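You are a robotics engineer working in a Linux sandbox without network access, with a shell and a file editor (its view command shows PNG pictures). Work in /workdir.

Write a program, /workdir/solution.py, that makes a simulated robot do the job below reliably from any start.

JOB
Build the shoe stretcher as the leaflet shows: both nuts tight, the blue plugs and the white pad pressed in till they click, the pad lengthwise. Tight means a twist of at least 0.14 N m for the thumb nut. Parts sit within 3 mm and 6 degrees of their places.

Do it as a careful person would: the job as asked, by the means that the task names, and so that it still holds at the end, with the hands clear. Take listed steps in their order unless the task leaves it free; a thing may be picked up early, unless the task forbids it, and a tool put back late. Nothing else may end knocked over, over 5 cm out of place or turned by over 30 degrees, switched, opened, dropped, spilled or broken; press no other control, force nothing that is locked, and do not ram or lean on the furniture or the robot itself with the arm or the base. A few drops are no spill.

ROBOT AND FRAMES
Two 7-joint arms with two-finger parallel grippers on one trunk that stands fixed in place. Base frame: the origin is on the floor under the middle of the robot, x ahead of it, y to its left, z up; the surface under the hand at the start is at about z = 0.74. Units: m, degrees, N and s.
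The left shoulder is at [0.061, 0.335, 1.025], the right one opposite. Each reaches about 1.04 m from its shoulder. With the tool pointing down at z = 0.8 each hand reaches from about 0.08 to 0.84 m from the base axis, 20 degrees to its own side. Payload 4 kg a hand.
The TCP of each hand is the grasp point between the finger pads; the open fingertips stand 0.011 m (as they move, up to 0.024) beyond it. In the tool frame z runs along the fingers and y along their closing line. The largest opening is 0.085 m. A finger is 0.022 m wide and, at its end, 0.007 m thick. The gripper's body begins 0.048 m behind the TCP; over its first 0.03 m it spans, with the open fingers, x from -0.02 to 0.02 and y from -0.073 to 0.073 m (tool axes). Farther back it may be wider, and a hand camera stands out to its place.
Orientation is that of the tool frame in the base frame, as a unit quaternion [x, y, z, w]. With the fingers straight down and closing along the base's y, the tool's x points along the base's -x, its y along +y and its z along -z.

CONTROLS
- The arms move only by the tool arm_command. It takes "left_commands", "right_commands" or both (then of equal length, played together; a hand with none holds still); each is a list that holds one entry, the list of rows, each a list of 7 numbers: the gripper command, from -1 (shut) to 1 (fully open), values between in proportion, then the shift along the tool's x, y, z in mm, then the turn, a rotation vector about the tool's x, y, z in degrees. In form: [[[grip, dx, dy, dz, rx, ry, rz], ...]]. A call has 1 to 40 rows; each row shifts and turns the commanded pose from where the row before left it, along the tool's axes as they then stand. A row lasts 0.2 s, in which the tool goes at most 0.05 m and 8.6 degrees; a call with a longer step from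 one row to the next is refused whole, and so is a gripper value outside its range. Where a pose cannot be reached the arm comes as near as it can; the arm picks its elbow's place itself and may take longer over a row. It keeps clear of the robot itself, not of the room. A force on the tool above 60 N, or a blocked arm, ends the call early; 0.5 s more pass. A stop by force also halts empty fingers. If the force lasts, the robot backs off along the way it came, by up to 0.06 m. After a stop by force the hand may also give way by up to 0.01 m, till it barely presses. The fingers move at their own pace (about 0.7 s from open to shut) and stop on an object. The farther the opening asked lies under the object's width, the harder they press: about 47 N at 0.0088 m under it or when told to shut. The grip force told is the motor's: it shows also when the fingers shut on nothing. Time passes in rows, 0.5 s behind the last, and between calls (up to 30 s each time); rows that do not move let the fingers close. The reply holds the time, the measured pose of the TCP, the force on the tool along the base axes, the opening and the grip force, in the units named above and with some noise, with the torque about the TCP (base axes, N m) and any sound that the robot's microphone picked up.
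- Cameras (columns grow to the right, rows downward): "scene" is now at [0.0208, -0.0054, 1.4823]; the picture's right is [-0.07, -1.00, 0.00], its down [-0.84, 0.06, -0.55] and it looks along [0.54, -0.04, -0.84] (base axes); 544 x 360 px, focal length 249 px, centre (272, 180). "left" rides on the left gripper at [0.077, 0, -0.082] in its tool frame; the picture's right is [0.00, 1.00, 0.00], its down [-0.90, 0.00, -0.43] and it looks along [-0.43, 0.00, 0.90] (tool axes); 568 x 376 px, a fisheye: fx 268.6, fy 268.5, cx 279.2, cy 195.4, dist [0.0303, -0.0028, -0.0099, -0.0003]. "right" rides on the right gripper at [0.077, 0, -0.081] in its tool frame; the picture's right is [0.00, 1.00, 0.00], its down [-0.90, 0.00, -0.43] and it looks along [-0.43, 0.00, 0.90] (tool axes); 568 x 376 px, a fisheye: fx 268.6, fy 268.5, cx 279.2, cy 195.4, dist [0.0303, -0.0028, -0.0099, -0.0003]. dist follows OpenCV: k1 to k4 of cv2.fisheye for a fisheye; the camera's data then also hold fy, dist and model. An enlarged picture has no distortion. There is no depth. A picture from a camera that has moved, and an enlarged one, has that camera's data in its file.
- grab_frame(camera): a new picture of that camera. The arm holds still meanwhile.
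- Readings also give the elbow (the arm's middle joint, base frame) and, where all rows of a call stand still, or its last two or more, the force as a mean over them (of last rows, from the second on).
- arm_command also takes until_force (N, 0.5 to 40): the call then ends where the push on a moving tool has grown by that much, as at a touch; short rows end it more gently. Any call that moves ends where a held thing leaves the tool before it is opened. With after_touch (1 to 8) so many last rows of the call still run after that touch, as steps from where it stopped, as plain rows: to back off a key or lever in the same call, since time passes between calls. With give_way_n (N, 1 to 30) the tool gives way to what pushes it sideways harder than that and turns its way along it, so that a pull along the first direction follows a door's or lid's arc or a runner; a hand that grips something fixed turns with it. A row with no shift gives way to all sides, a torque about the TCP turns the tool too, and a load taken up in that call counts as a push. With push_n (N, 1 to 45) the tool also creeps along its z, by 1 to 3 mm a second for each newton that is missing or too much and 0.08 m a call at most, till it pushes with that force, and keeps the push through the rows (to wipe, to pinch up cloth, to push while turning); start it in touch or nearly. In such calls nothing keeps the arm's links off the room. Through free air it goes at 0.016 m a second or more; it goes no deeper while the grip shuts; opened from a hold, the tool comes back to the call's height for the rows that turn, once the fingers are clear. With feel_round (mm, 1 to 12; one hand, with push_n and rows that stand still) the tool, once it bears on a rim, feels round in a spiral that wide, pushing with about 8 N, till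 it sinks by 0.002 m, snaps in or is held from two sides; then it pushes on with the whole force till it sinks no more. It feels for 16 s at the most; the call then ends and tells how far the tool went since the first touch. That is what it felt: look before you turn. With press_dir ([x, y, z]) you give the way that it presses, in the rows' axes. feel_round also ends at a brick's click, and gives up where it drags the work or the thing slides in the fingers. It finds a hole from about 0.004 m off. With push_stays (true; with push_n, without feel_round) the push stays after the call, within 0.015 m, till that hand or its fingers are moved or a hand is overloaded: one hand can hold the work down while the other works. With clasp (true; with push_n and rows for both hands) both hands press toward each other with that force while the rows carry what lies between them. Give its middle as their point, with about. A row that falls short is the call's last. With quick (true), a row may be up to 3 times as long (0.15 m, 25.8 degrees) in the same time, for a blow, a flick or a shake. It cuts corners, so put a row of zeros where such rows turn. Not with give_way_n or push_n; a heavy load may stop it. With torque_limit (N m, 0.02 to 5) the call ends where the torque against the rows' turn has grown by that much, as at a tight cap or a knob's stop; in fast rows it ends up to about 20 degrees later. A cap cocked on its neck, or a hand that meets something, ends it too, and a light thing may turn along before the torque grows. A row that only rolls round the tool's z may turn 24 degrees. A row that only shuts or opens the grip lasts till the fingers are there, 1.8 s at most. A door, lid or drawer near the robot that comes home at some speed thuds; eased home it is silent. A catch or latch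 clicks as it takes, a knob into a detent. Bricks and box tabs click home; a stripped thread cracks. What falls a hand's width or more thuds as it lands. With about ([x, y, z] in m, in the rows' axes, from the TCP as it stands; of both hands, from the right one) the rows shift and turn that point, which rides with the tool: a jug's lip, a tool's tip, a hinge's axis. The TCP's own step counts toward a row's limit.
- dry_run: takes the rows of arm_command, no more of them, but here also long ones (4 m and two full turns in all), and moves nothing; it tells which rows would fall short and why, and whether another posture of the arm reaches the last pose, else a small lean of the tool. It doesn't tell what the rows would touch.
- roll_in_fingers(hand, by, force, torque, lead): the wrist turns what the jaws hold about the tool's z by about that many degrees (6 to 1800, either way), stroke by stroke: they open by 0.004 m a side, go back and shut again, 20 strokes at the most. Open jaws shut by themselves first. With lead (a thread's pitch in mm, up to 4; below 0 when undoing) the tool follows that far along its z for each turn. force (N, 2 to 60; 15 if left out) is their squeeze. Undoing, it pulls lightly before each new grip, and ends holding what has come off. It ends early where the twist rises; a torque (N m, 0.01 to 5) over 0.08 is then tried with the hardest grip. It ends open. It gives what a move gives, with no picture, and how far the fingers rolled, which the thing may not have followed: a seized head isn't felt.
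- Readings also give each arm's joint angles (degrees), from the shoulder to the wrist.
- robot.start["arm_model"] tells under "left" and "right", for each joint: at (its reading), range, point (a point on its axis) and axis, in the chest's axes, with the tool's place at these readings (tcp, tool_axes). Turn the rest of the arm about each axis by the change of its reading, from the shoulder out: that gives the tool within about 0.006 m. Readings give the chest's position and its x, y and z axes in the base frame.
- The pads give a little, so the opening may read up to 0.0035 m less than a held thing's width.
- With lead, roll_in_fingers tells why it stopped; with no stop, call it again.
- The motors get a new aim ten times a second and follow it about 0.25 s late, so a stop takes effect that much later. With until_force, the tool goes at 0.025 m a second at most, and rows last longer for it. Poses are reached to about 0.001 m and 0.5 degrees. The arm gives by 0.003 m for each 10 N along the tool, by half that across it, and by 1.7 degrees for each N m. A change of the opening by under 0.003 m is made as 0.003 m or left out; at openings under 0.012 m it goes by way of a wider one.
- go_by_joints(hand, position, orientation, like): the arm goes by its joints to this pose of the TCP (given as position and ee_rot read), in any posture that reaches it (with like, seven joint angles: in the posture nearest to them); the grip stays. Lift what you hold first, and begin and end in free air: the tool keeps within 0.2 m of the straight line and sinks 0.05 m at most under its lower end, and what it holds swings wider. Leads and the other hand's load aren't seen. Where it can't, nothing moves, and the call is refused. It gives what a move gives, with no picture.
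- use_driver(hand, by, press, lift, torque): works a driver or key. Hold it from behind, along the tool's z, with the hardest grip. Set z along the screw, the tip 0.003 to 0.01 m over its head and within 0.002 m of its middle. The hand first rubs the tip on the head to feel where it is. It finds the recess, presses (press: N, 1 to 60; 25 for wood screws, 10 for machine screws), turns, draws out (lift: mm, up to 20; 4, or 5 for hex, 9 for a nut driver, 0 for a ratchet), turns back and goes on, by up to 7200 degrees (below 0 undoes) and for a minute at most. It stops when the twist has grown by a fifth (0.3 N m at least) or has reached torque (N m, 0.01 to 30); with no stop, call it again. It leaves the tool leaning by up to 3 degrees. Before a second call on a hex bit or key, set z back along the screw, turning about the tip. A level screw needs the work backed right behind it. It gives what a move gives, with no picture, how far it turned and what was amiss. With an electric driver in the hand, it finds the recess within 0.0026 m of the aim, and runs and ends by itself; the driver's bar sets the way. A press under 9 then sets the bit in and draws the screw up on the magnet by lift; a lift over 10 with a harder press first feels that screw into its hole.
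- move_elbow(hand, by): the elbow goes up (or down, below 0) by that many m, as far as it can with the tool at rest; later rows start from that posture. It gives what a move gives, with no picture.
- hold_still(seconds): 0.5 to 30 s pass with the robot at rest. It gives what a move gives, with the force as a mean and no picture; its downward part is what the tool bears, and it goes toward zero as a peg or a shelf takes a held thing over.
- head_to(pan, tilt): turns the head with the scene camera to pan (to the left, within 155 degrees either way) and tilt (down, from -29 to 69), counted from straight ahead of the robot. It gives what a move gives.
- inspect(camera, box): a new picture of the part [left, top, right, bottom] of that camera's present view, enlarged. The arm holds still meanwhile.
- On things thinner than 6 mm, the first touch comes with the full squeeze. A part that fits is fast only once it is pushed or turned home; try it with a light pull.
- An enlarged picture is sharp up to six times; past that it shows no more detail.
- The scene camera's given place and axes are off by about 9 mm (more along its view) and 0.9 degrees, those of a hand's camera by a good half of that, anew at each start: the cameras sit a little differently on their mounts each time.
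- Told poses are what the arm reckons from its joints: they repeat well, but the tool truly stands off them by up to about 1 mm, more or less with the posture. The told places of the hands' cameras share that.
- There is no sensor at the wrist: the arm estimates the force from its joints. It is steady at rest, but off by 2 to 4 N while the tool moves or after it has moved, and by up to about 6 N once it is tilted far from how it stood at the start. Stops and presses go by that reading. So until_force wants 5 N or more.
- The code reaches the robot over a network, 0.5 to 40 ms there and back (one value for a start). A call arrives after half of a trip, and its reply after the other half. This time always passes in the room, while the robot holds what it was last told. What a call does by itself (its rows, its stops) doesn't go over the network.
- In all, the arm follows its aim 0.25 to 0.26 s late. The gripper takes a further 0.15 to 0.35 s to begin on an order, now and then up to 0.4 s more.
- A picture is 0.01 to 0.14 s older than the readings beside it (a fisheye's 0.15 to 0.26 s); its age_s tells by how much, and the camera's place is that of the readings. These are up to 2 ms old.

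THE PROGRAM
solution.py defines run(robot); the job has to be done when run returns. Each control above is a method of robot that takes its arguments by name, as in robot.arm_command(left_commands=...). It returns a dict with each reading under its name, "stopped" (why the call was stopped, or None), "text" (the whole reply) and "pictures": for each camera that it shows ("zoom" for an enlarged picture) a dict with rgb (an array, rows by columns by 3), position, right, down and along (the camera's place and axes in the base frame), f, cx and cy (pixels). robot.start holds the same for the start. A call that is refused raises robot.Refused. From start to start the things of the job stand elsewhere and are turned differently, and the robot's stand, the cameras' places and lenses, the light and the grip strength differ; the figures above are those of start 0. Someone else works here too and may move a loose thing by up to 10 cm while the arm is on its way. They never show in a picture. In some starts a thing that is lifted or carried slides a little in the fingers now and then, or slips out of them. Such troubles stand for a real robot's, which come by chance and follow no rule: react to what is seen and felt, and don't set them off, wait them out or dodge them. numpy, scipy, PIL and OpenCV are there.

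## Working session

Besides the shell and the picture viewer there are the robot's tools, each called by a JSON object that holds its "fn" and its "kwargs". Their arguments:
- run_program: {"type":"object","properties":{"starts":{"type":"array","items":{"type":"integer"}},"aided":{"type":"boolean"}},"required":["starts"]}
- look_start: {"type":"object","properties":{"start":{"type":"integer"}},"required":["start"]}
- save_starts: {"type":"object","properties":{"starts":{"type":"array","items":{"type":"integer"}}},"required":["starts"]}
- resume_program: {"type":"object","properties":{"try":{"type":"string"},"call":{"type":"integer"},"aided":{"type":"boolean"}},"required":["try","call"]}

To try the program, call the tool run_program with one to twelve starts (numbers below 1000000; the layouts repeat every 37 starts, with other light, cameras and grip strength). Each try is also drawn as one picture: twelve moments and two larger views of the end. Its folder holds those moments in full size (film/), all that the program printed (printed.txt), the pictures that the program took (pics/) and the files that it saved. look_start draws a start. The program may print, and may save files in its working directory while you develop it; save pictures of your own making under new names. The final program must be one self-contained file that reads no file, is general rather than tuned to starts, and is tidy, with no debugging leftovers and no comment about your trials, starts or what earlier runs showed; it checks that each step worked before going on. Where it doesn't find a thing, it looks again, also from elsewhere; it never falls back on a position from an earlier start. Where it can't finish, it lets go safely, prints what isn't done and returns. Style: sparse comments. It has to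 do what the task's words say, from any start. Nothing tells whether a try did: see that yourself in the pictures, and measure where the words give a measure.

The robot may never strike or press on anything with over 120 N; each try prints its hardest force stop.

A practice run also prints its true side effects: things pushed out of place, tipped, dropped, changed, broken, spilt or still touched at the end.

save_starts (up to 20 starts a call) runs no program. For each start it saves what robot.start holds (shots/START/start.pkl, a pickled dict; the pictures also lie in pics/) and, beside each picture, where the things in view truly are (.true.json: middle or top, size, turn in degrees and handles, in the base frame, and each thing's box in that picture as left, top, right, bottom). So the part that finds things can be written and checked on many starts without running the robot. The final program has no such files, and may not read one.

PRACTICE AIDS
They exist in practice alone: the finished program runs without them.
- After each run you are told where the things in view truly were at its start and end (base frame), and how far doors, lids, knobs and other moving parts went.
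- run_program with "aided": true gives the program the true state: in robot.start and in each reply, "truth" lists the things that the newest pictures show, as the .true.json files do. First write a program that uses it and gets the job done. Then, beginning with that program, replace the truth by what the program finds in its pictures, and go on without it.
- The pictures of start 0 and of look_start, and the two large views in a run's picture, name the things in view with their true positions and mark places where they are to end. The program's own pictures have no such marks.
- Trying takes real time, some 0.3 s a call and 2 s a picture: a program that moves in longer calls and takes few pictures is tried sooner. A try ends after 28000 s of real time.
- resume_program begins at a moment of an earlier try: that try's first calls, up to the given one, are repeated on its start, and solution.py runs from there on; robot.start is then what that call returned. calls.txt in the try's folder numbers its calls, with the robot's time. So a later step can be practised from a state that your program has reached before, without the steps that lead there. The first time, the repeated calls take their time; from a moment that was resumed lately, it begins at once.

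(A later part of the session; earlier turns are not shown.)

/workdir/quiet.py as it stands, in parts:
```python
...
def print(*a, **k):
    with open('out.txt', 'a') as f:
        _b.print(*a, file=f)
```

{"fn": "run_program", "kwargs": {"starts": [147,150,153,155,157,160,162,164]}}

```text
start 147: the program ran to its end; ended at 1427 s after 488 calls; force stops 0; side effects: none; picture: runs/068_start147/film.png
truly, at the start (base frame, m): stretcher bar middle [0.566, -0.049, 0.771], turned 107.0 degrees; stretcher spindle middle [0.716, 0.0, 0.76], turned -90.0 degrees; left toe half middle [0.78, -0.256, 0.757], turned -96.0 degrees; right toe half middle [0.709, -0.326, 0.757], turned -90.0 degrees; heel block middle [0.656, 0.274, 0.763], turned -162.0 degrees; link plate middle [0.776, 0.202, 0.748], turned -33.0 degrees; spacer ring middle [0.535, 0.136, 0.744], turned 119.0 degrees; spacer ring middle [0.544, 0.174, 0.744], turned -164.0 degrees; thumb nut middle [0.819, 0.088, 0.746], turned 12.0 degrees; thumb nut middle [0.633, 0.133, 0.746], turned 173.0 degrees; pressure plug middle [0.868, -0.258, 0.748], turned 174.0 degrees; pressure plug middle [0.598, -0.268, 0.748], turned -1.0 degrees; pressure plug middle [0.644, -0.284, 0.748], turned -162.0 degrees; instep pad middle [0.566, -0.508, 0.752], turned 79.0 degrees
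truly, at the end (base frame, m): stretcher bar middle [0.471, -0.124, 0.771], turned 86.0 degrees; stretcher spindle middle [0.47, -0.138, 0.755], turned 86.0 degrees; left toe half middle [0.45, 0.008, 0.761], turned 88.0 degrees; right toe half middle [0.507, 0.005, 0.761], turned 86.0 degrees; heel block middle [0.466, -0.202, 0.767], turned 88.0 degrees; link plate middle [0.476, -0.059, 0.788], turned -94.0 degrees; spacer ring middle [0.499, -0.06, 0.782], turned -173.0 degrees; spacer ring middle [0.452, -0.057, 0.782], turned -95.0 degrees; thumb nut middle [0.499, -0.06, 0.797], turned 30.0 degrees; thumb nut middle [0.451, -0.057, 0.797], turned -149.0 degrees; pressure plug middle [0.504, 0.047, 0.78], turned -116.0 degrees; pressure plug middle [0.448, 0.009, 0.78], turned -83.0 degrees; pressure plug middle [0.457, 0.046, 0.78], turned -116.0 degrees; instep pad middle [0.507, 0.003, 0.781], turned -93.0 degrees
The shoe stretcher is built.

start 150: the program ran to its end; ended at 1545 s after 554 calls; force stops 0; side effects: none; picture: runs/068_start150/film.png
truly, at the start (base frame, m): stretcher bar middle [0.46, 0.119, 0.771], turned -39.0 degrees; stretcher spindle middle [0.666, 0.05, 0.76], turned -90.0 degrees; left toe half middle [0.796, -0.205, 0.757], turned -94.0 degrees; right toe half middle [0.653, -0.268, 0.757], turned -90.0 degrees; heel block middle [0.827, 0.31, 0.763], turned -41.0 degrees; link plate middle [0.648, 0.287, 0.742], turned -25.0 degrees; spacer ring middle [0.724, 0.119, 0.744], turned 170.0 degrees; spacer ring middle [0.519, 0.374, 0.744], turned 177.0 degrees; thumb nut middle [0.722, 0.075, 0.746], turned -50.0 degrees; thumb nut middle [0.819, 0.211, 0.746], turned -39.0 degrees; pressure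 plug middle [0.59, -0.519, 0.748], turned 123.0 degrees; pressure plug middle [0.378, -0.189, 0.748], turned 102.0 degrees; pressure plug middle [0.42, -0.332, 0.748], turned 86.0 degrees; instep pad middle [0.574, -0.287, 0.752], turned -140.0 degrees
truly, at the end (base frame, m): stretcher bar middle [0.448, 0.119, 0.771], turned -94.0 degrees; stretcher spindle middle [0.45, 0.133, 0.755], turned -94.0 degrees; left toe half middle [0.468, -0.014, 0.761], turned -93.0 degrees; right toe half middle [0.413, -0.01, 0.761], turned -93.0 degrees; heel block middle [0.454, 0.196, 0.767], turned -94.0 degrees; link plate middle [0.444, 0.054, 0.788], turned 86.0 degrees; spacer ring middle [0.42, 0.056, 0.782], turned 18.0 degrees; spacer ring middle [0.468, 0.053, 0.782], turned 67.0 degrees; thumb nut middle [0.468, 0.052, 0.797], turned 169.0 degrees; thumb nut middle [0.42, 0.055, 0.797], turned 174.0 degrees; pressure plug middle [0.47, -0.014, 0.78], turned 100.0 degrees; pressure plug middle [0.461, -0.052, 0.78], turned 42.0 degrees; pressure plug middle [0.417, -0.052, 0.78], turned 70.0 degrees; instep pad middle [0.414, -0.008, 0.781], turned 86.0 degrees
The shoe stretcher is built.

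start 153: the program ran to its end; ended at 1388 s after 486 calls; force stops 0; side effects: none; picture: runs/068_start153/film.png
truly, at the start (base frame, m): stretcher bar middle [0.452, -0.031, 0.771], turned -125.0 degrees; stretcher spindle middle [0.666, 0.001, 0.76], turned -90.0 degrees; left toe half middle [0.731, -0.326, 0.757], turned -90.0 degrees; right toe half middle [0.628, -0.293, 0.757], turned -60.0 degrees; heel block middle [0.519, 0.394, 0.763], turned 120.0 degrees; link plate middle [0.725, 0.252, 0.752], turned -31.0 degrees; spacer ring middle [0.779, 0.193, 0.744], turned -25.0 degrees; spacer ring middle [0.597, 0.458, 0.744], turned 131.0 degrees; thumb nut middle [0.737, 0.358, 0.746], turned 80.0 degrees; thumb nut middle [0.912, 0.199, 0.746], turned 180.0 degrees; pressure plug middle [0.529, -0.472, 0.748], turned -98.0 degrees; pressure plug middle [0.345, -0.323, 0.748], turned 119.0 degrees; pressure plug middle [0.625, -0.037, 0.748], turned 63.0 degrees; instep pad middle [0.835, -0.427, 0.752], turned -85.0 degrees
truly, at the end (base frame, m): stretcher bar middle [0.435, 0.043, 0.771], turned -95.0 degrees; stretcher spindle middle [0.436, 0.057, 0.755], turned -94.0 degrees; left toe half middle [0.453, -0.09, 0.761], turned -94.0 degrees; right toe half middle [0.398, -0.086, 0.761], turned -94.0 degrees; heel block middle [0.441, 0.12, 0.767], turned -94.0 degrees; link plate middle [0.43, -0.022, 0.788], turned 85.0 degrees; spacer ring middle [0.406, -0.021, 0.782], turned -148.0 degrees; spacer ring middle [0.454, -0.024, 0.782], turned -26.0 degrees; thumb nut middle [0.454, -0.024, 0.797], turned 156.0 degrees; thumb nut middle [0.406, -0.02, 0.797], turned 27.0 degrees; pressure plug middle [0.456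, -0.09, 0.78], turned 76.0 degrees; pressure plug middle [0.445, -0.128, 0.78], turned 96.0 degrees; pressure plug middle [0.401, -0.129, 0.78], turned 95.0 degrees; instep pad middle [0.399, -0.084, 0.781], turned -95.0 degrees
The shoe stretcher is built.

start 155: the program ran to its end; ended at 1394 s after 470 calls; force stops 0; side effects: none; picture: runs/068_start155/film.png
truly, at the start (base frame, m): stretcher bar middle [0.454, 0.02, 0.771], turned 124.0 degrees; stretcher spindle middle [0.616, 0.0, 0.76], turned -90.0 degrees; left toe half middle [0.729, -0.331, 0.757], turned -72.0 degrees; right toe half middle [0.611, -0.296, 0.757], turned -98.0 degrees; heel block middle [0.524, 0.275, 0.763], turned -11.0 degrees; link plate middle [0.773, 0.237, 0.742], turned -21.0 degrees; spacer ring middle [0.851, 0.256, 0.744], turned 57.0 degrees; spacer ring middle [0.773, 0.34, 0.744], turned 102.0 degrees; thumb nut middle [0.654, 0.438, 0.746], turned -31.0 degrees; thumb nut middle [0.687, 0.007, 0.746], turned 33.0 degrees; pressure plug middle [0.459, -0.333, 0.748], turned -166.0 degrees; pressure plug middle [0.398, -0.277, 0.748], turned -59.0 degrees; pressure plug middle [0.432, -0.504, 0.748], turned -111.0 degrees; instep pad middle [0.719, -0.107, 0.752], turned -166.0 degrees
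truly, at the end (base frame, m): stretcher bar middle [0.453, -0.026, 0.771], turned 84.0 degrees; stretcher spindle middle [0.452, -0.04, 0.755], turned 84.0 degrees; left toe half middle [0.438, 0.107, 0.761], turned 86.0 degrees; right toe half middle [0.494, 0.102, 0.761], turned 84.0 degrees; heel block middle [0.446, -0.104, 0.767], turned 86.0 degrees; link plate middle [0.459, 0.039, 0.788], turned -96.0 degrees; spacer ring middle [0.483, 0.036, 0.782], turned 121.0 degrees; spacer ring middle [0.436, 0.041, 0.782], turned 166.0 degrees; thumb nut middle [0.436, 0.041, 0.797], turned -17.0 degrees; thumb nut middle [0.483, 0.036, 0.797], turned 72.0 degrees; pressure plug middle [0.446, 0.145, 0.78], turned -52.0 degrees; pressure plug middle [0.492, 0.144, 0.78], turned 18.0 degrees; pressure plug middle [0.435, 0.107, 0.781], turned -89.0 degrees; instep pad middle [0.493, 0.1, 0.781], turned 85.0 degrees
The shoe stretcher is built.

start 157: the program ran to its end; ended at 1336 s after 443 calls; force stops 0; side effects: none; picture: runs/068_start157/film.png
truly, at the start (base frame, m): stretcher bar middle [0.478, -0.129, 0.771], turned 110.0 degrees; stretcher spindle middle [0.616, -0.05, 0.76], turned -90.0 degrees; left toe half middle [0.718, -0.263, 0.757], turned -93.0 degrees; right toe half middle [0.599, -0.391, 0.757], turned -92.0 degrees; heel block middle [0.62, 0.177, 0.763], turned -178.0 degrees; link plate middle [0.735, 0.134, 0.742], turned -31.0 degrees; spacer ring middle [0.487, 0.089, 0.744], turned -157.0 degrees; spacer ring middle [0.684, 0.087, 0.744], turned -50.0 degrees; thumb nut middle [0.531, 0.155, 0.746], turned 148.0 degrees; thumb nut middle [0.765, 0.265, 0.746], turned 113.0 degrees; pressure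 plug middle [0.521, -0.314, 0.748], turned -140.0 degrees; pressure plug middle [0.675, -0.603, 0.748], turned -179.0 degrees; pressure plug middle [0.507, -0.405, 0.748], turned -117.0 degrees; instep pad middle [0.417, -0.356, 0.752], turned -105.0 degrees
truly, at the end (base frame, m): stretcher bar middle [0.366, -0.073, 0.771], turned 89.0 degrees; stretcher spindle middle [0.366, -0.089, 0.755], turned 88.0 degrees; left toe half middle [0.34, 0.058, 0.761], turned 90.0 degrees; right toe half middle [0.396, 0.057, 0.761], turned 89.0 degrees; heel block middle [0.364, -0.151, 0.767], turned 90.0 degrees; link plate middle [0.367, -0.008, 0.788], turned -92.0 degrees; spacer ring middle [0.344, -0.008, 0.782], turned -85.0 degrees; spacer ring middle [0.391, -0.009, 0.782], turned -52.0 degrees; thumb nut middle [0.344, -0.007, 0.797], turned -169.0 degrees; thumb nut middle [0.392, -0.009, 0.797], turned 133.0 degrees; pressure plug middle [0.345, 0.096, 0.78], turned -90.0 degrees; pressure plug middle [0.39, 0.099, 0.78], turned -80.0 degrees; pressure plug middle [0.337, 0.058, 0.78], turned -97.0 degrees; instep pad middle [0.396, 0.055, 0.781], turned 89.0 degrees
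The shoe stretcher is built.

start 160: the program ran to its end; ended at 1613 s after 552 calls; force stops 0; side effects: none; picture: runs/068_start160/film.png
truly, at the start (base frame, m): stretcher bar middle [0.532, -0.018, 0.771], turned -93.0 degrees; stretcher spindle middle [0.616, 0.0, 0.76], turned -90.0 degrees; left toe half middle [0.633, -0.356, 0.757], turned -86.0 degrees; right toe half middle [0.531, -0.277, 0.757], turned -66.0 degrees; heel block middle [0.71, -0.137, 0.763], turned 77.0 degrees; link plate middle [0.761, 0.157, 0.742], turned 3.0 degrees; spacer ring middle [0.454, 0.16, 0.744], turned 89.0 degrees; spacer ring middle [0.356, 0.009, 0.744], turned 41.0 degrees; thumb nut middle [0.714, 0.137, 0.746], turned -137.0 degrees; thumb nut middle [0.646, 0.438, 0.746], turned 65.0 degrees; pressure plug middle [0.443, -0.441, 0.748], turned -152.0 degrees; pressure plug middle [0.732, -0.327, 0.748], turned -83.0 degrees; pressure plug middle [0.69, -0.224, 0.748], turned 2.0 degrees; instep pad middle [0.399, -0.371, 0.752], turned -29.0 degrees
truly, at the end (base frame, m): stretcher bar middle [0.429, -0.131, 0.771], turned 71.0 degrees; stretcher spindle middle [0.424, -0.147, 0.755], turned 71.0 degrees; left toe half middle [0.444, 0.003, 0.761], turned 73.0 degrees; right toe half middle [0.498, -0.016, 0.761], turned 71.0 degrees; heel block middle [0.404, -0.205, 0.767], turned 73.0 degrees; link plate middle [0.451, -0.069, 0.788], turned 71.0 degrees; spacer ring middle [0.428, -0.062, 0.782], turned 160.0 degrees; spacer ring middle [0.473, -0.077, 0.782], turned 68.0 degrees; thumb nut middle [0.473, -0.077, 0.797], turned 89.0 degrees; thumb nut middle [0.427, -0.061, 0.797], turned 49.0 degrees; pressure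 plug middle [0.506, 0.026, 0.78], turned -125.0 degrees; pressure plug middle [0.461, 0.037, 0.781], turned -124.0 degrees; pressure plug middle [0.442, 0.004, 0.78], turned -126.0 degrees; instep pad middle [0.497, -0.017, 0.781], turned 71.0 degrees
The shoe stretcher is built.

start 162: the program ran to its end; ended at 1501 s after 524 calls; force stops 0; side effects: none; picture: runs/068_start162/film.png
truly, at the start (base frame, m): stretcher bar middle [0.785, -0.004, 0.771], turned -99.0 degrees; stretcher spindle middle [0.616, -0.05, 0.76], turned -90.0 degrees; left toe half middle [0.736, -0.288, 0.757], turned -71.0 degrees; right toe half middle [0.59, -0.363, 0.757], turned -79.0 degrees; heel block middle [0.448, 0.301, 0.763], turned 149.0 degrees; link plate middle [0.577, 0.185, 0.742], turned -14.0 degrees; spacer ring middle [0.551, -0.049, 0.744], turned 116.0 degrees; spacer ring middle [0.523, 0.291, 0.744], turned 80.0 degrees; thumb nut middle [0.701, 0.127, 0.746], turned 77.0 degrees; thumb nut middle [0.677, 0.319, 0.746], turned 170.0 degrees; pressure plug middle [0.444, -0.399, 0.748], turned 174.0 degrees; pressure plug middle [0.704, -0.597, 0.748], turned 14.0 degrees; pressure plug middle [0.56, -0.208, 0.748], turned 178.0 degrees; instep pad middle [0.764, -0.617, 0.752], turned -60.0 degrees
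truly, at the end (base frame, m): stretcher bar middle [0.397, 0.02, 0.771], turned -89.0 degrees; stretcher spindle middle [0.397, 0.034, 0.755], turned -89.0 degrees; left toe half middle [0.428, -0.111, 0.761], turned -88.0 degrees; right toe half middle [0.373, -0.112, 0.761], turned -88.0 degrees; heel block middle [0.396, 0.097, 0.767], turned -89.0 degrees; link plate middle [0.399, -0.045, 0.788], turned 91.0 degrees; spacer ring middle [0.422, -0.045, 0.782], turned 23.0 degrees; spacer ring middle [0.375, -0.046, 0.782], turned -67.0 degrees; thumb nut middle [0.375, -0.046, 0.797], turned -179.0 degrees; thumb nut middle [0.422, -0.045, 0.797], turned 26.0 degrees; pressure plug middle [0.424, -0.149, 0.78], turned 102.0 degrees; pressure plug middle [0.381, -0.154, 0.78], turned 67.0 degrees; pressure plug middle [0.431, -0.11, 0.78], turned 107.0 degrees; instep pad middle [0.374, -0.11, 0.781], turned -89.0 degrees
The shoe stretcher is built.

start 164: the program ran to its end; ended at 1881 s after 675 calls; force stops 0; side effects: none; picture: runs/068_start164/film.png
truly, at the start (base frame, m): stretcher bar middle [0.585, 0.02, 0.771], turned -120.0 degrees; stretcher spindle middle [0.716, 0.05, 0.76], turned -90.0 degrees; left toe half middle [0.781, -0.28, 0.757], turned -90.0 degrees; right toe half middle [0.701, -0.245, 0.757], turned -90.0 degrees; heel block middle [0.63, 0.422, 0.763], turned 124.0 degrees; link plate middle [0.852, 0.261, 0.742], turned -29.0 degrees; spacer ring middle [0.742, 0.422, 0.744], turned 162.0 degrees; spacer ring middle [0.829, 0.146, 0.744], turned -126.0 degrees; thumb nut middle [0.774, 0.47, 0.746], turned -85.0 degrees; thumb nut middle [0.634, 0.308, 0.746], turned -42.0 degrees; pressure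 plug middle [0.545, -0.273, 0.748], turned 90.0 degrees; pressure plug middle [0.846, -0.378, 0.748], turned -73.0 degrees; pressure plug middle [0.552, -0.233, 0.748], turned 87.0 degrees; instep pad middle [0.6, -0.501, 0.752], turned 173.0 degrees
truly, at the end (base frame, m): stretcher bar middle [0.509, 0.104, 0.771], turned -92.0 degrees; stretcher spindle middle [0.51, 0.119, 0.755], turned -92.0 degrees; left toe half middle [0.533, -0.028, 0.761], turned -91.0 degrees; right toe half middle [0.476, -0.026, 0.761], turned -93.0 degrees; heel block middle [0.513, 0.183, 0.767], turned -93.0 degrees; link plate middle [0.507, 0.039, 0.788], turned -92.0 degrees; spacer ring middle [0.531, 0.038, 0.782], turned -69.0 degrees; spacer ring middle [0.483, 0.04, 0.782], turned 145.0 degrees; thumb nut middle [0.482, 0.04, 0.797], turned 94.0 degrees; thumb nut middle [0.53, 0.038, 0.797], turned 174.0 degrees; pressure plug middle [0.527, -0.066, 0.78], turned 123.0 degrees; pressure plug middle [0.481, -0.068, 0.78], turned 93.0 degrees; pressure plug middle [0.535, -0.028, 0.78], turned 98.0 degrees; instep pad middle [0.477, -0.024, 0.781], turned -92.0 degrees
The shoe stretcher is built.
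```

```bash
cd /workdir; cmp solution.py final_v5.py && cmp solution.py runs/068_start147/solution.py && echo "solution.py = final_v5"
```

```text
solution.py = final_v5
```

{"fn": "run_program", "kwargs": {"starts": [168,169,170,173]}}

```text
start 168: the program ran to its end; ended at 1452 s after 499 calls; force stops 0; side effects: none; picture: runs/069_start168/film.png
truly, at the start (base frame, m): stretcher bar middle [0.434, -0.277, 0.771], turned 51.0 degrees; stretcher spindle middle [0.616, -0.05, 0.76], turned -90.0 degrees; left toe half middle [0.682, -0.326, 0.757], turned -91.0 degrees; right toe half middle [0.61, -0.401, 0.757], turned -84.0 degrees; heel block middle [0.722, 0.318, 0.763], turned -103.0 degrees; link plate middle [0.718, 0.172, 0.742], turned -23.0 degrees; spacer ring middle [0.571, 0.366, 0.744], turned 1.0 degrees; spacer ring middle [0.693, -0.002, 0.744], turned -105.0 degrees; thumb nut middle [0.578, 0.286, 0.746], turned 32.0 degrees; thumb nut middle [0.557, 0.022, 0.746], turned 171.0 degrees; pressure plug middle [0.427, -0.471, 0.748], turned 173.0 degrees; pressure plug middle [0.876, -0.39, 0.748], turned -102.0 degrees; pressure plug middle [0.748, -0.384, 0.748], turned 8.0 degrees; instep pad middle [0.726, -0.509, 0.752], turned 65.0 degrees
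truly, at the end (base frame, m): stretcher bar middle [0.374, -0.117, 0.771], turned 84.0 degrees; stretcher spindle middle [0.372, -0.133, 0.755], turned 84.0 degrees; left toe half middle [0.36, 0.016, 0.761], turned 85.0 degrees; right toe half middle [0.414, 0.01, 0.761], turned 84.0 degrees; heel block middle [0.366, -0.195, 0.767], turned 86.0 degrees; link plate middle [0.381, -0.053, 0.788], turned -96.0 degrees; spacer ring middle [0.357, -0.051, 0.782], turned 61.0 degrees; spacer ring middle [0.404, -0.055, 0.782], turned -42.0 degrees; thumb nut middle [0.404, -0.055, 0.797], turned 171.0 degrees; thumb nut middle [0.356, -0.05, 0.797], turned -139.0 degrees; pressure plug middle [0.357, 0.016, 0.78], turned -37.0 degrees; pressure plug middle [0.413, 0.053, 0.78], turned -117.0 degrees; pressure plug middle [0.369, 0.053, 0.78], turned -112.0 degrees; instep pad middle [0.414, 0.008, 0.781], turned 85.0 degrees
The shoe stretcher is built.

start 169: the program ran to its end; ended at 1551 s after 533 calls; force stops 0; side effects: none; picture: runs/069_start169/film.png
truly, at the start (base frame, m): stretcher bar middle [0.436, 0.065, 0.771], turned -83.0 degrees; stretcher spindle middle [0.616, 0.0, 0.76], turned -90.0 degrees; left toe half middle [0.739, -0.308, 0.757], turned -57.0 degrees; right toe half middle [0.619, -0.359, 0.757], turned -89.0 degrees; heel block middle [0.567, 0.374, 0.763], turned -9.0 degrees; link plate middle [0.553, 0.157, 0.742], turned 32.0 degrees; spacer ring middle [0.687, 0.146, 0.744], turned -179.0 degrees; spacer ring middle [0.808, 0.266, 0.744], turned 147.0 degrees; thumb nut middle [0.622, 0.23, 0.746], turned -152.0 degrees; thumb nut middle [0.722, 0.211, 0.746], turned -40.0 degrees; pressure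 plug middle [0.414, -0.225, 0.748], turned -111.0 degrees; pressure plug middle [0.734, -0.46, 0.748], turned 169.0 degrees; pressure plug middle [0.413, -0.343, 0.748], turned -173.0 degrees; instep pad middle [0.742, -0.064, 0.752], turned -117.0 degrees
truly, at the end (base frame, m): stretcher bar middle [0.435, 0.07, 0.771], turned -91.0 degrees; stretcher spindle middle [0.435, 0.085, 0.755], turned -91.0 degrees; left toe half middle [0.462, -0.061, 0.761], turned -89.0 degrees; right toe half middle [0.406, -0.061, 0.761], turned -90.0 degrees; heel block middle [0.436, 0.148, 0.767], turned -91.0 degrees; link plate middle [0.433, 0.005, 0.788], turned -90.0 degrees; spacer ring middle [0.457, 0.005, 0.782], turned 69.0 degrees; spacer ring middle [0.41, 0.005, 0.782], turned 36.0 degrees; thumb nut middle [0.458, 0.005, 0.797], turned 61.0 degrees; thumb nut middle [0.41, 0.006, 0.797], turned 69.0 degrees; pressure plug middle [0.464, -0.061, 0.78], turned 41.0 degrees; pressure plug middle [0.457, -0.099, 0.78], turned 97.0 degrees; pressure plug middle [0.412, -0.103, 0.78], turned -38.0 degrees; instep pad middle [0.406, -0.059, 0.781], turned 90.0 degrees
The shoe stretcher is built.

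start 170: the program ran to its end; ended at 1616 s after 584 calls; force stops 0; side effects: none; picture: runs/069_start170/film.png
truly, at the start (base frame, m): stretcher bar middle [0.413, 0.015, 0.771], turned -68.0 degrees; stretcher spindle middle [0.616, 0.05, 0.76], turned -90.0 degrees; left toe half middle [0.753, -0.205, 0.757], turned -100.0 degrees; right toe half middle [0.539, -0.295, 0.757], turned -80.0 degrees; heel block middle [0.476, 0.438, 0.763], turned 79.0 degrees; link plate middle [0.753, 0.236, 0.742], turned 1.0 degrees; spacer ring middle [0.416, 0.188, 0.744], turned 73.0 degrees; spacer ring middle [0.671, -0.045, 0.744], turned 18.0 degrees; thumb nut middle [0.484, 0.35, 0.746], turned -2.0 degrees; thumb nut middle [0.719, 0.056, 0.746], turned 168.0 degrees; pressure plug middle [0.67, -0.187, 0.748], turned 151.0 degrees; pressure plug middle [0.815, -0.308, 0.748], turned 149.0 degrees; pressure plug middle [0.677, -0.273, 0.748], turned 10.0 degrees; instep pad middle [0.415, -0.158, 0.752], turned -168.0 degrees
truly, at the end (base frame, m): stretcher bar middle [0.52, 0.1, 0.771], turned -89.0 degrees; stretcher spindle middle [0.52, 0.116, 0.755], turned -89.0 degrees; left toe half middle [0.55, -0.03, 0.761], turned -88.0 degrees; right toe half middle [0.493, -0.031, 0.761], turned -90.0 degrees; heel block middle [0.519, 0.178, 0.767], turned -90.0 degrees; link plate middle [0.521, 0.034, 0.788], turned 90.0 degrees; spacer ring middle [0.544, 0.035, 0.782], turned -35.0 degrees; spacer ring middle [0.496, 0.035, 0.782], turned 156.0 degrees; thumb nut middle [0.544, 0.035, 0.797], turned -139.0 degrees; thumb nut middle [0.496, 0.035, 0.797], turned -27.0 degrees; pressure plug middle [0.546, -0.069, 0.78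], turned -114.0 degrees; pressure plug middle [0.5, -0.073, 0.78], turned 137.0 degrees; pressure plug middle [0.553, -0.03, 0.78], turned 55.0 degrees; instep pad middle [0.494, -0.029, 0.781], turned 90.0 degrees
The shoe stretcher is built.

start 173: the program ran to its end; ended at 1518 s after 558 calls; force stops 0; side effects: none; picture: runs/069_start173/film.png
truly, at the start (base frame, m): stretcher bar middle [0.455, 0.037, 0.771], turned -49.0 degrees; stretcher spindle middle [0.616, 0.051, 0.76], turned -90.0 degrees; left toe half middle [0.657, -0.247, 0.757], turned -67.0 degrees; right toe half middle [0.532, -0.294, 0.757], turned -83.0 degrees; heel block middle [0.714, 0.004, 0.763], turned 65.0 degrees; link plate middle [0.731, 0.196, 0.742], turned 4.0 degrees; spacer ring middle [0.633, 0.28, 0.744], turned 61.0 degrees; spacer ring middle [0.666, 0.335, 0.744], turned 95.0 degrees; thumb nut middle [0.437, 0.232, 0.746], turned 138.0 degrees; thumb nut middle [0.582, 0.378, 0.746], turned 34.0 degrees; pressure plug middle [0.76, -0.073, 0.748], turned -32.0 degrees; pressure plug middle [0.522, -0.48, 0.748], turned -96.0 degrees; pressure plug middle [0.744, -0.337, 0.748], turned 9.0 degrees; instep pad middle [0.804, -0.348, 0.752], turned 93.0 degrees
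truly, at the end (base frame, m): stretcher bar middle [0.383, -0.029, 0.771], turned -91.0 degrees; stretcher spindle middle [0.384, -0.016, 0.755], turned -91.0 degrees; left toe half middle [0.411, -0.161, 0.761], turned -90.0 degrees; right toe half middle [0.355, -0.16, 0.761], turned -90.0 degrees; heel block middle [0.385, 0.048, 0.767], turned -90.0 degrees; link plate middle [0.383, -0.094, 0.788], turned 89.0 degrees; spacer ring middle [0.359, -0.094, 0.782], turned -67.0 degrees; spacer ring middle [0.407, -0.095, 0.782], turned -23.0 degrees; thumb nut middle [0.358, -0.094, 0.797], turned -62.0 degrees; thumb nut middle [0.406, -0.094, 0.797], turned -142.0 degrees; pressure plug middle [0.361, -0.202, 0.781], turned 84.0 degrees; pressure plug middle [0.413, -0.161, 0.78], turned 83.0 degrees; pressure plug middle [0.405, -0.199, 0.78], turned 104.0 degrees; instep pad middle [0.355, -0.158, 0.781], turned -91.0 degrees
The shoe stretcher is built.
```

```bash
cd /workdir; cmp solution.py runs/069_start173/solution.py && echo "solution.py is the file that ran"; python3 - <<'E'
import numpy as np
D={147:"471 -124 86|470 -138 86|450 8 88|507 5 86|466 -202 88|476 -59 -94|499 -60|452 -57|499 -60|451 -57|504 47|448 9|457 46|507 3 -93",
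150:"448 119 -94|450 133 -94|468 -14 -93|413 -10 -93|454 196 -94|444 54 86|420 56|468 53|468 52|420 55|470 -14|461 -52|417 -52|414 -8 86",
153:"435 43 -95|436 57 -94|453 -90 -94|398 -86 -94|441 120 -94|430 -22 85|406 -21|454 -24|454 -24|406 -20|456 -90|445 -128|401 -129|399 -84 -95",
155:"453 -26 84|452 -40 84|438 107 86|494 102 84|446 -104 86|459 39 -96|483 36|436 41|436 41|483 36|446 145|492 144|435 107|493 100 85",
157:"366 -73 89|366 -89 88|340 58 90|396 57 89|364 -151 90|367 -8 -92|344 -8|391 -9|344 -7|392 -9|345 96|390 99|337 58|396 55 89",
160:"429 -131 71|424 -147 71|444 3 73|498 -16 71|404 -205 73|451 -69 71|428 -62|473 -77|473 -77|427 -61|506 26|461 37|442 4|497 -17 71",
162:"397 20 -89|397 34 -89|428 -111 -88|373 -112 -88|396 97 -89|399 -45 91|422 -45|375 -46|375 -46|422 -45|424 -149|381 -154|431 -110|374 -110 -89",
164:"509 104 -92|510 119 -92|533 -28 -91|476 -26 -93|513 183 -93|507 39 -92|531 38|483 40|482 40|530 38|527 -66|481 -68|535 -28|477 -24 -92",
168:"374 -117 84|372 -133 84|360 16 85|414 10 84|366 -195 86|381 -53 -96|357 -51|404 -55|404 -55|356 -50|357 16|413 53|369 53|414 8 85",
169:"435 70 -91|435 85 -91|462 -61 -89|406 -61 -90|436 148 -91|433 5 -90|457 5|410 5|458 5|410 6|464 -61|457 -99|412 -103|406 -59 90",
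170:"520 100 -89|520 116 -89|550 -30 -88|493 -31 -90|519 178 -90|521 34 90|544 35|496 35|544 35|496 35|546 -69|500 -73|553 -30|494 -29 90",
173:"383 -29 -91|384 -16 -91|411 -161 -90|355 -160 -90|385 48 -90|383 -94 89|359 -94|407 -95|358 -94|406 -94|361 -202|413 -161|405 -199|355 -158 -91"}
S=[[(-15.5,0)],[(131,27.5)],[(131,-27.5)],[(-77.5,0)],[(65,0)]]+[[(65,24),(65,-24)]]*4
def loc(o,p):
    c,n=np.cos(np.radians(o[2])),np.sin(np.radians(o[2])); return np.array([c*(p[0]-o[0])+n*(p[1]-o[1]),-n*(p[0]-o[0])+c*(p[1]-o[1])])
for k,s in D.items():
    P=[list(map(float,p.split())) for p in s.split('|')]
    soc=[(P[2],(0,2.5)),(P[2],(38,-5.5)),(P[3],(42,6.5))]
    a=max(min(np.linalg.norm(loc(P[0],p)-q) for q in Q) for p,Q in zip(P[1:10],S))
    b=max(*[min(np.linalg.norm(loc(o,p)-q) for o,q in soc) for p in P[10:13]],np.linalg.norm(loc(P[3],P[13])-(-2,.5)))
    print(k,'on bar %.1f mm'%a,'in sockets %.1f mm'%b,'turn',max(abs((p[2]-P[0][2]+90)%180-90) for p in P[1:] if len(p)==3))
E
```

```text
solution.py is the file that ran
147 on bar 2.8 mm in sockets 1.0 mm turn 2.0
150 on bar 1.8 mm in sockets 0.6 mm turn 1.0
153 on bar 2.0 mm in sockets 0.9 mm turn 1.0
155 on bar 1.5 mm in sockets 0.5 mm turn 2.0
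157 on bar 1.0 mm in sockets 0.5 mm turn 1.0
160 on bar 2.0 mm in sockets 1.0 mm turn 2.0
162 on bar 1.5 mm in sockets 1.0 mm turn 1.0
164 on bar 2.0 mm in sockets 0.8 mm turn 1.0
168 on bar 1.2 mm in sockets 1.2 mm turn 2.0
169 on bar 1.8 mm in sockets 0.5 mm turn 2.0
170 on bar 1.8 mm in sockets 0.8 mm turn 1.0
173 on bar 2.8 mm in sockets 0.5 mm turn 1.0
```

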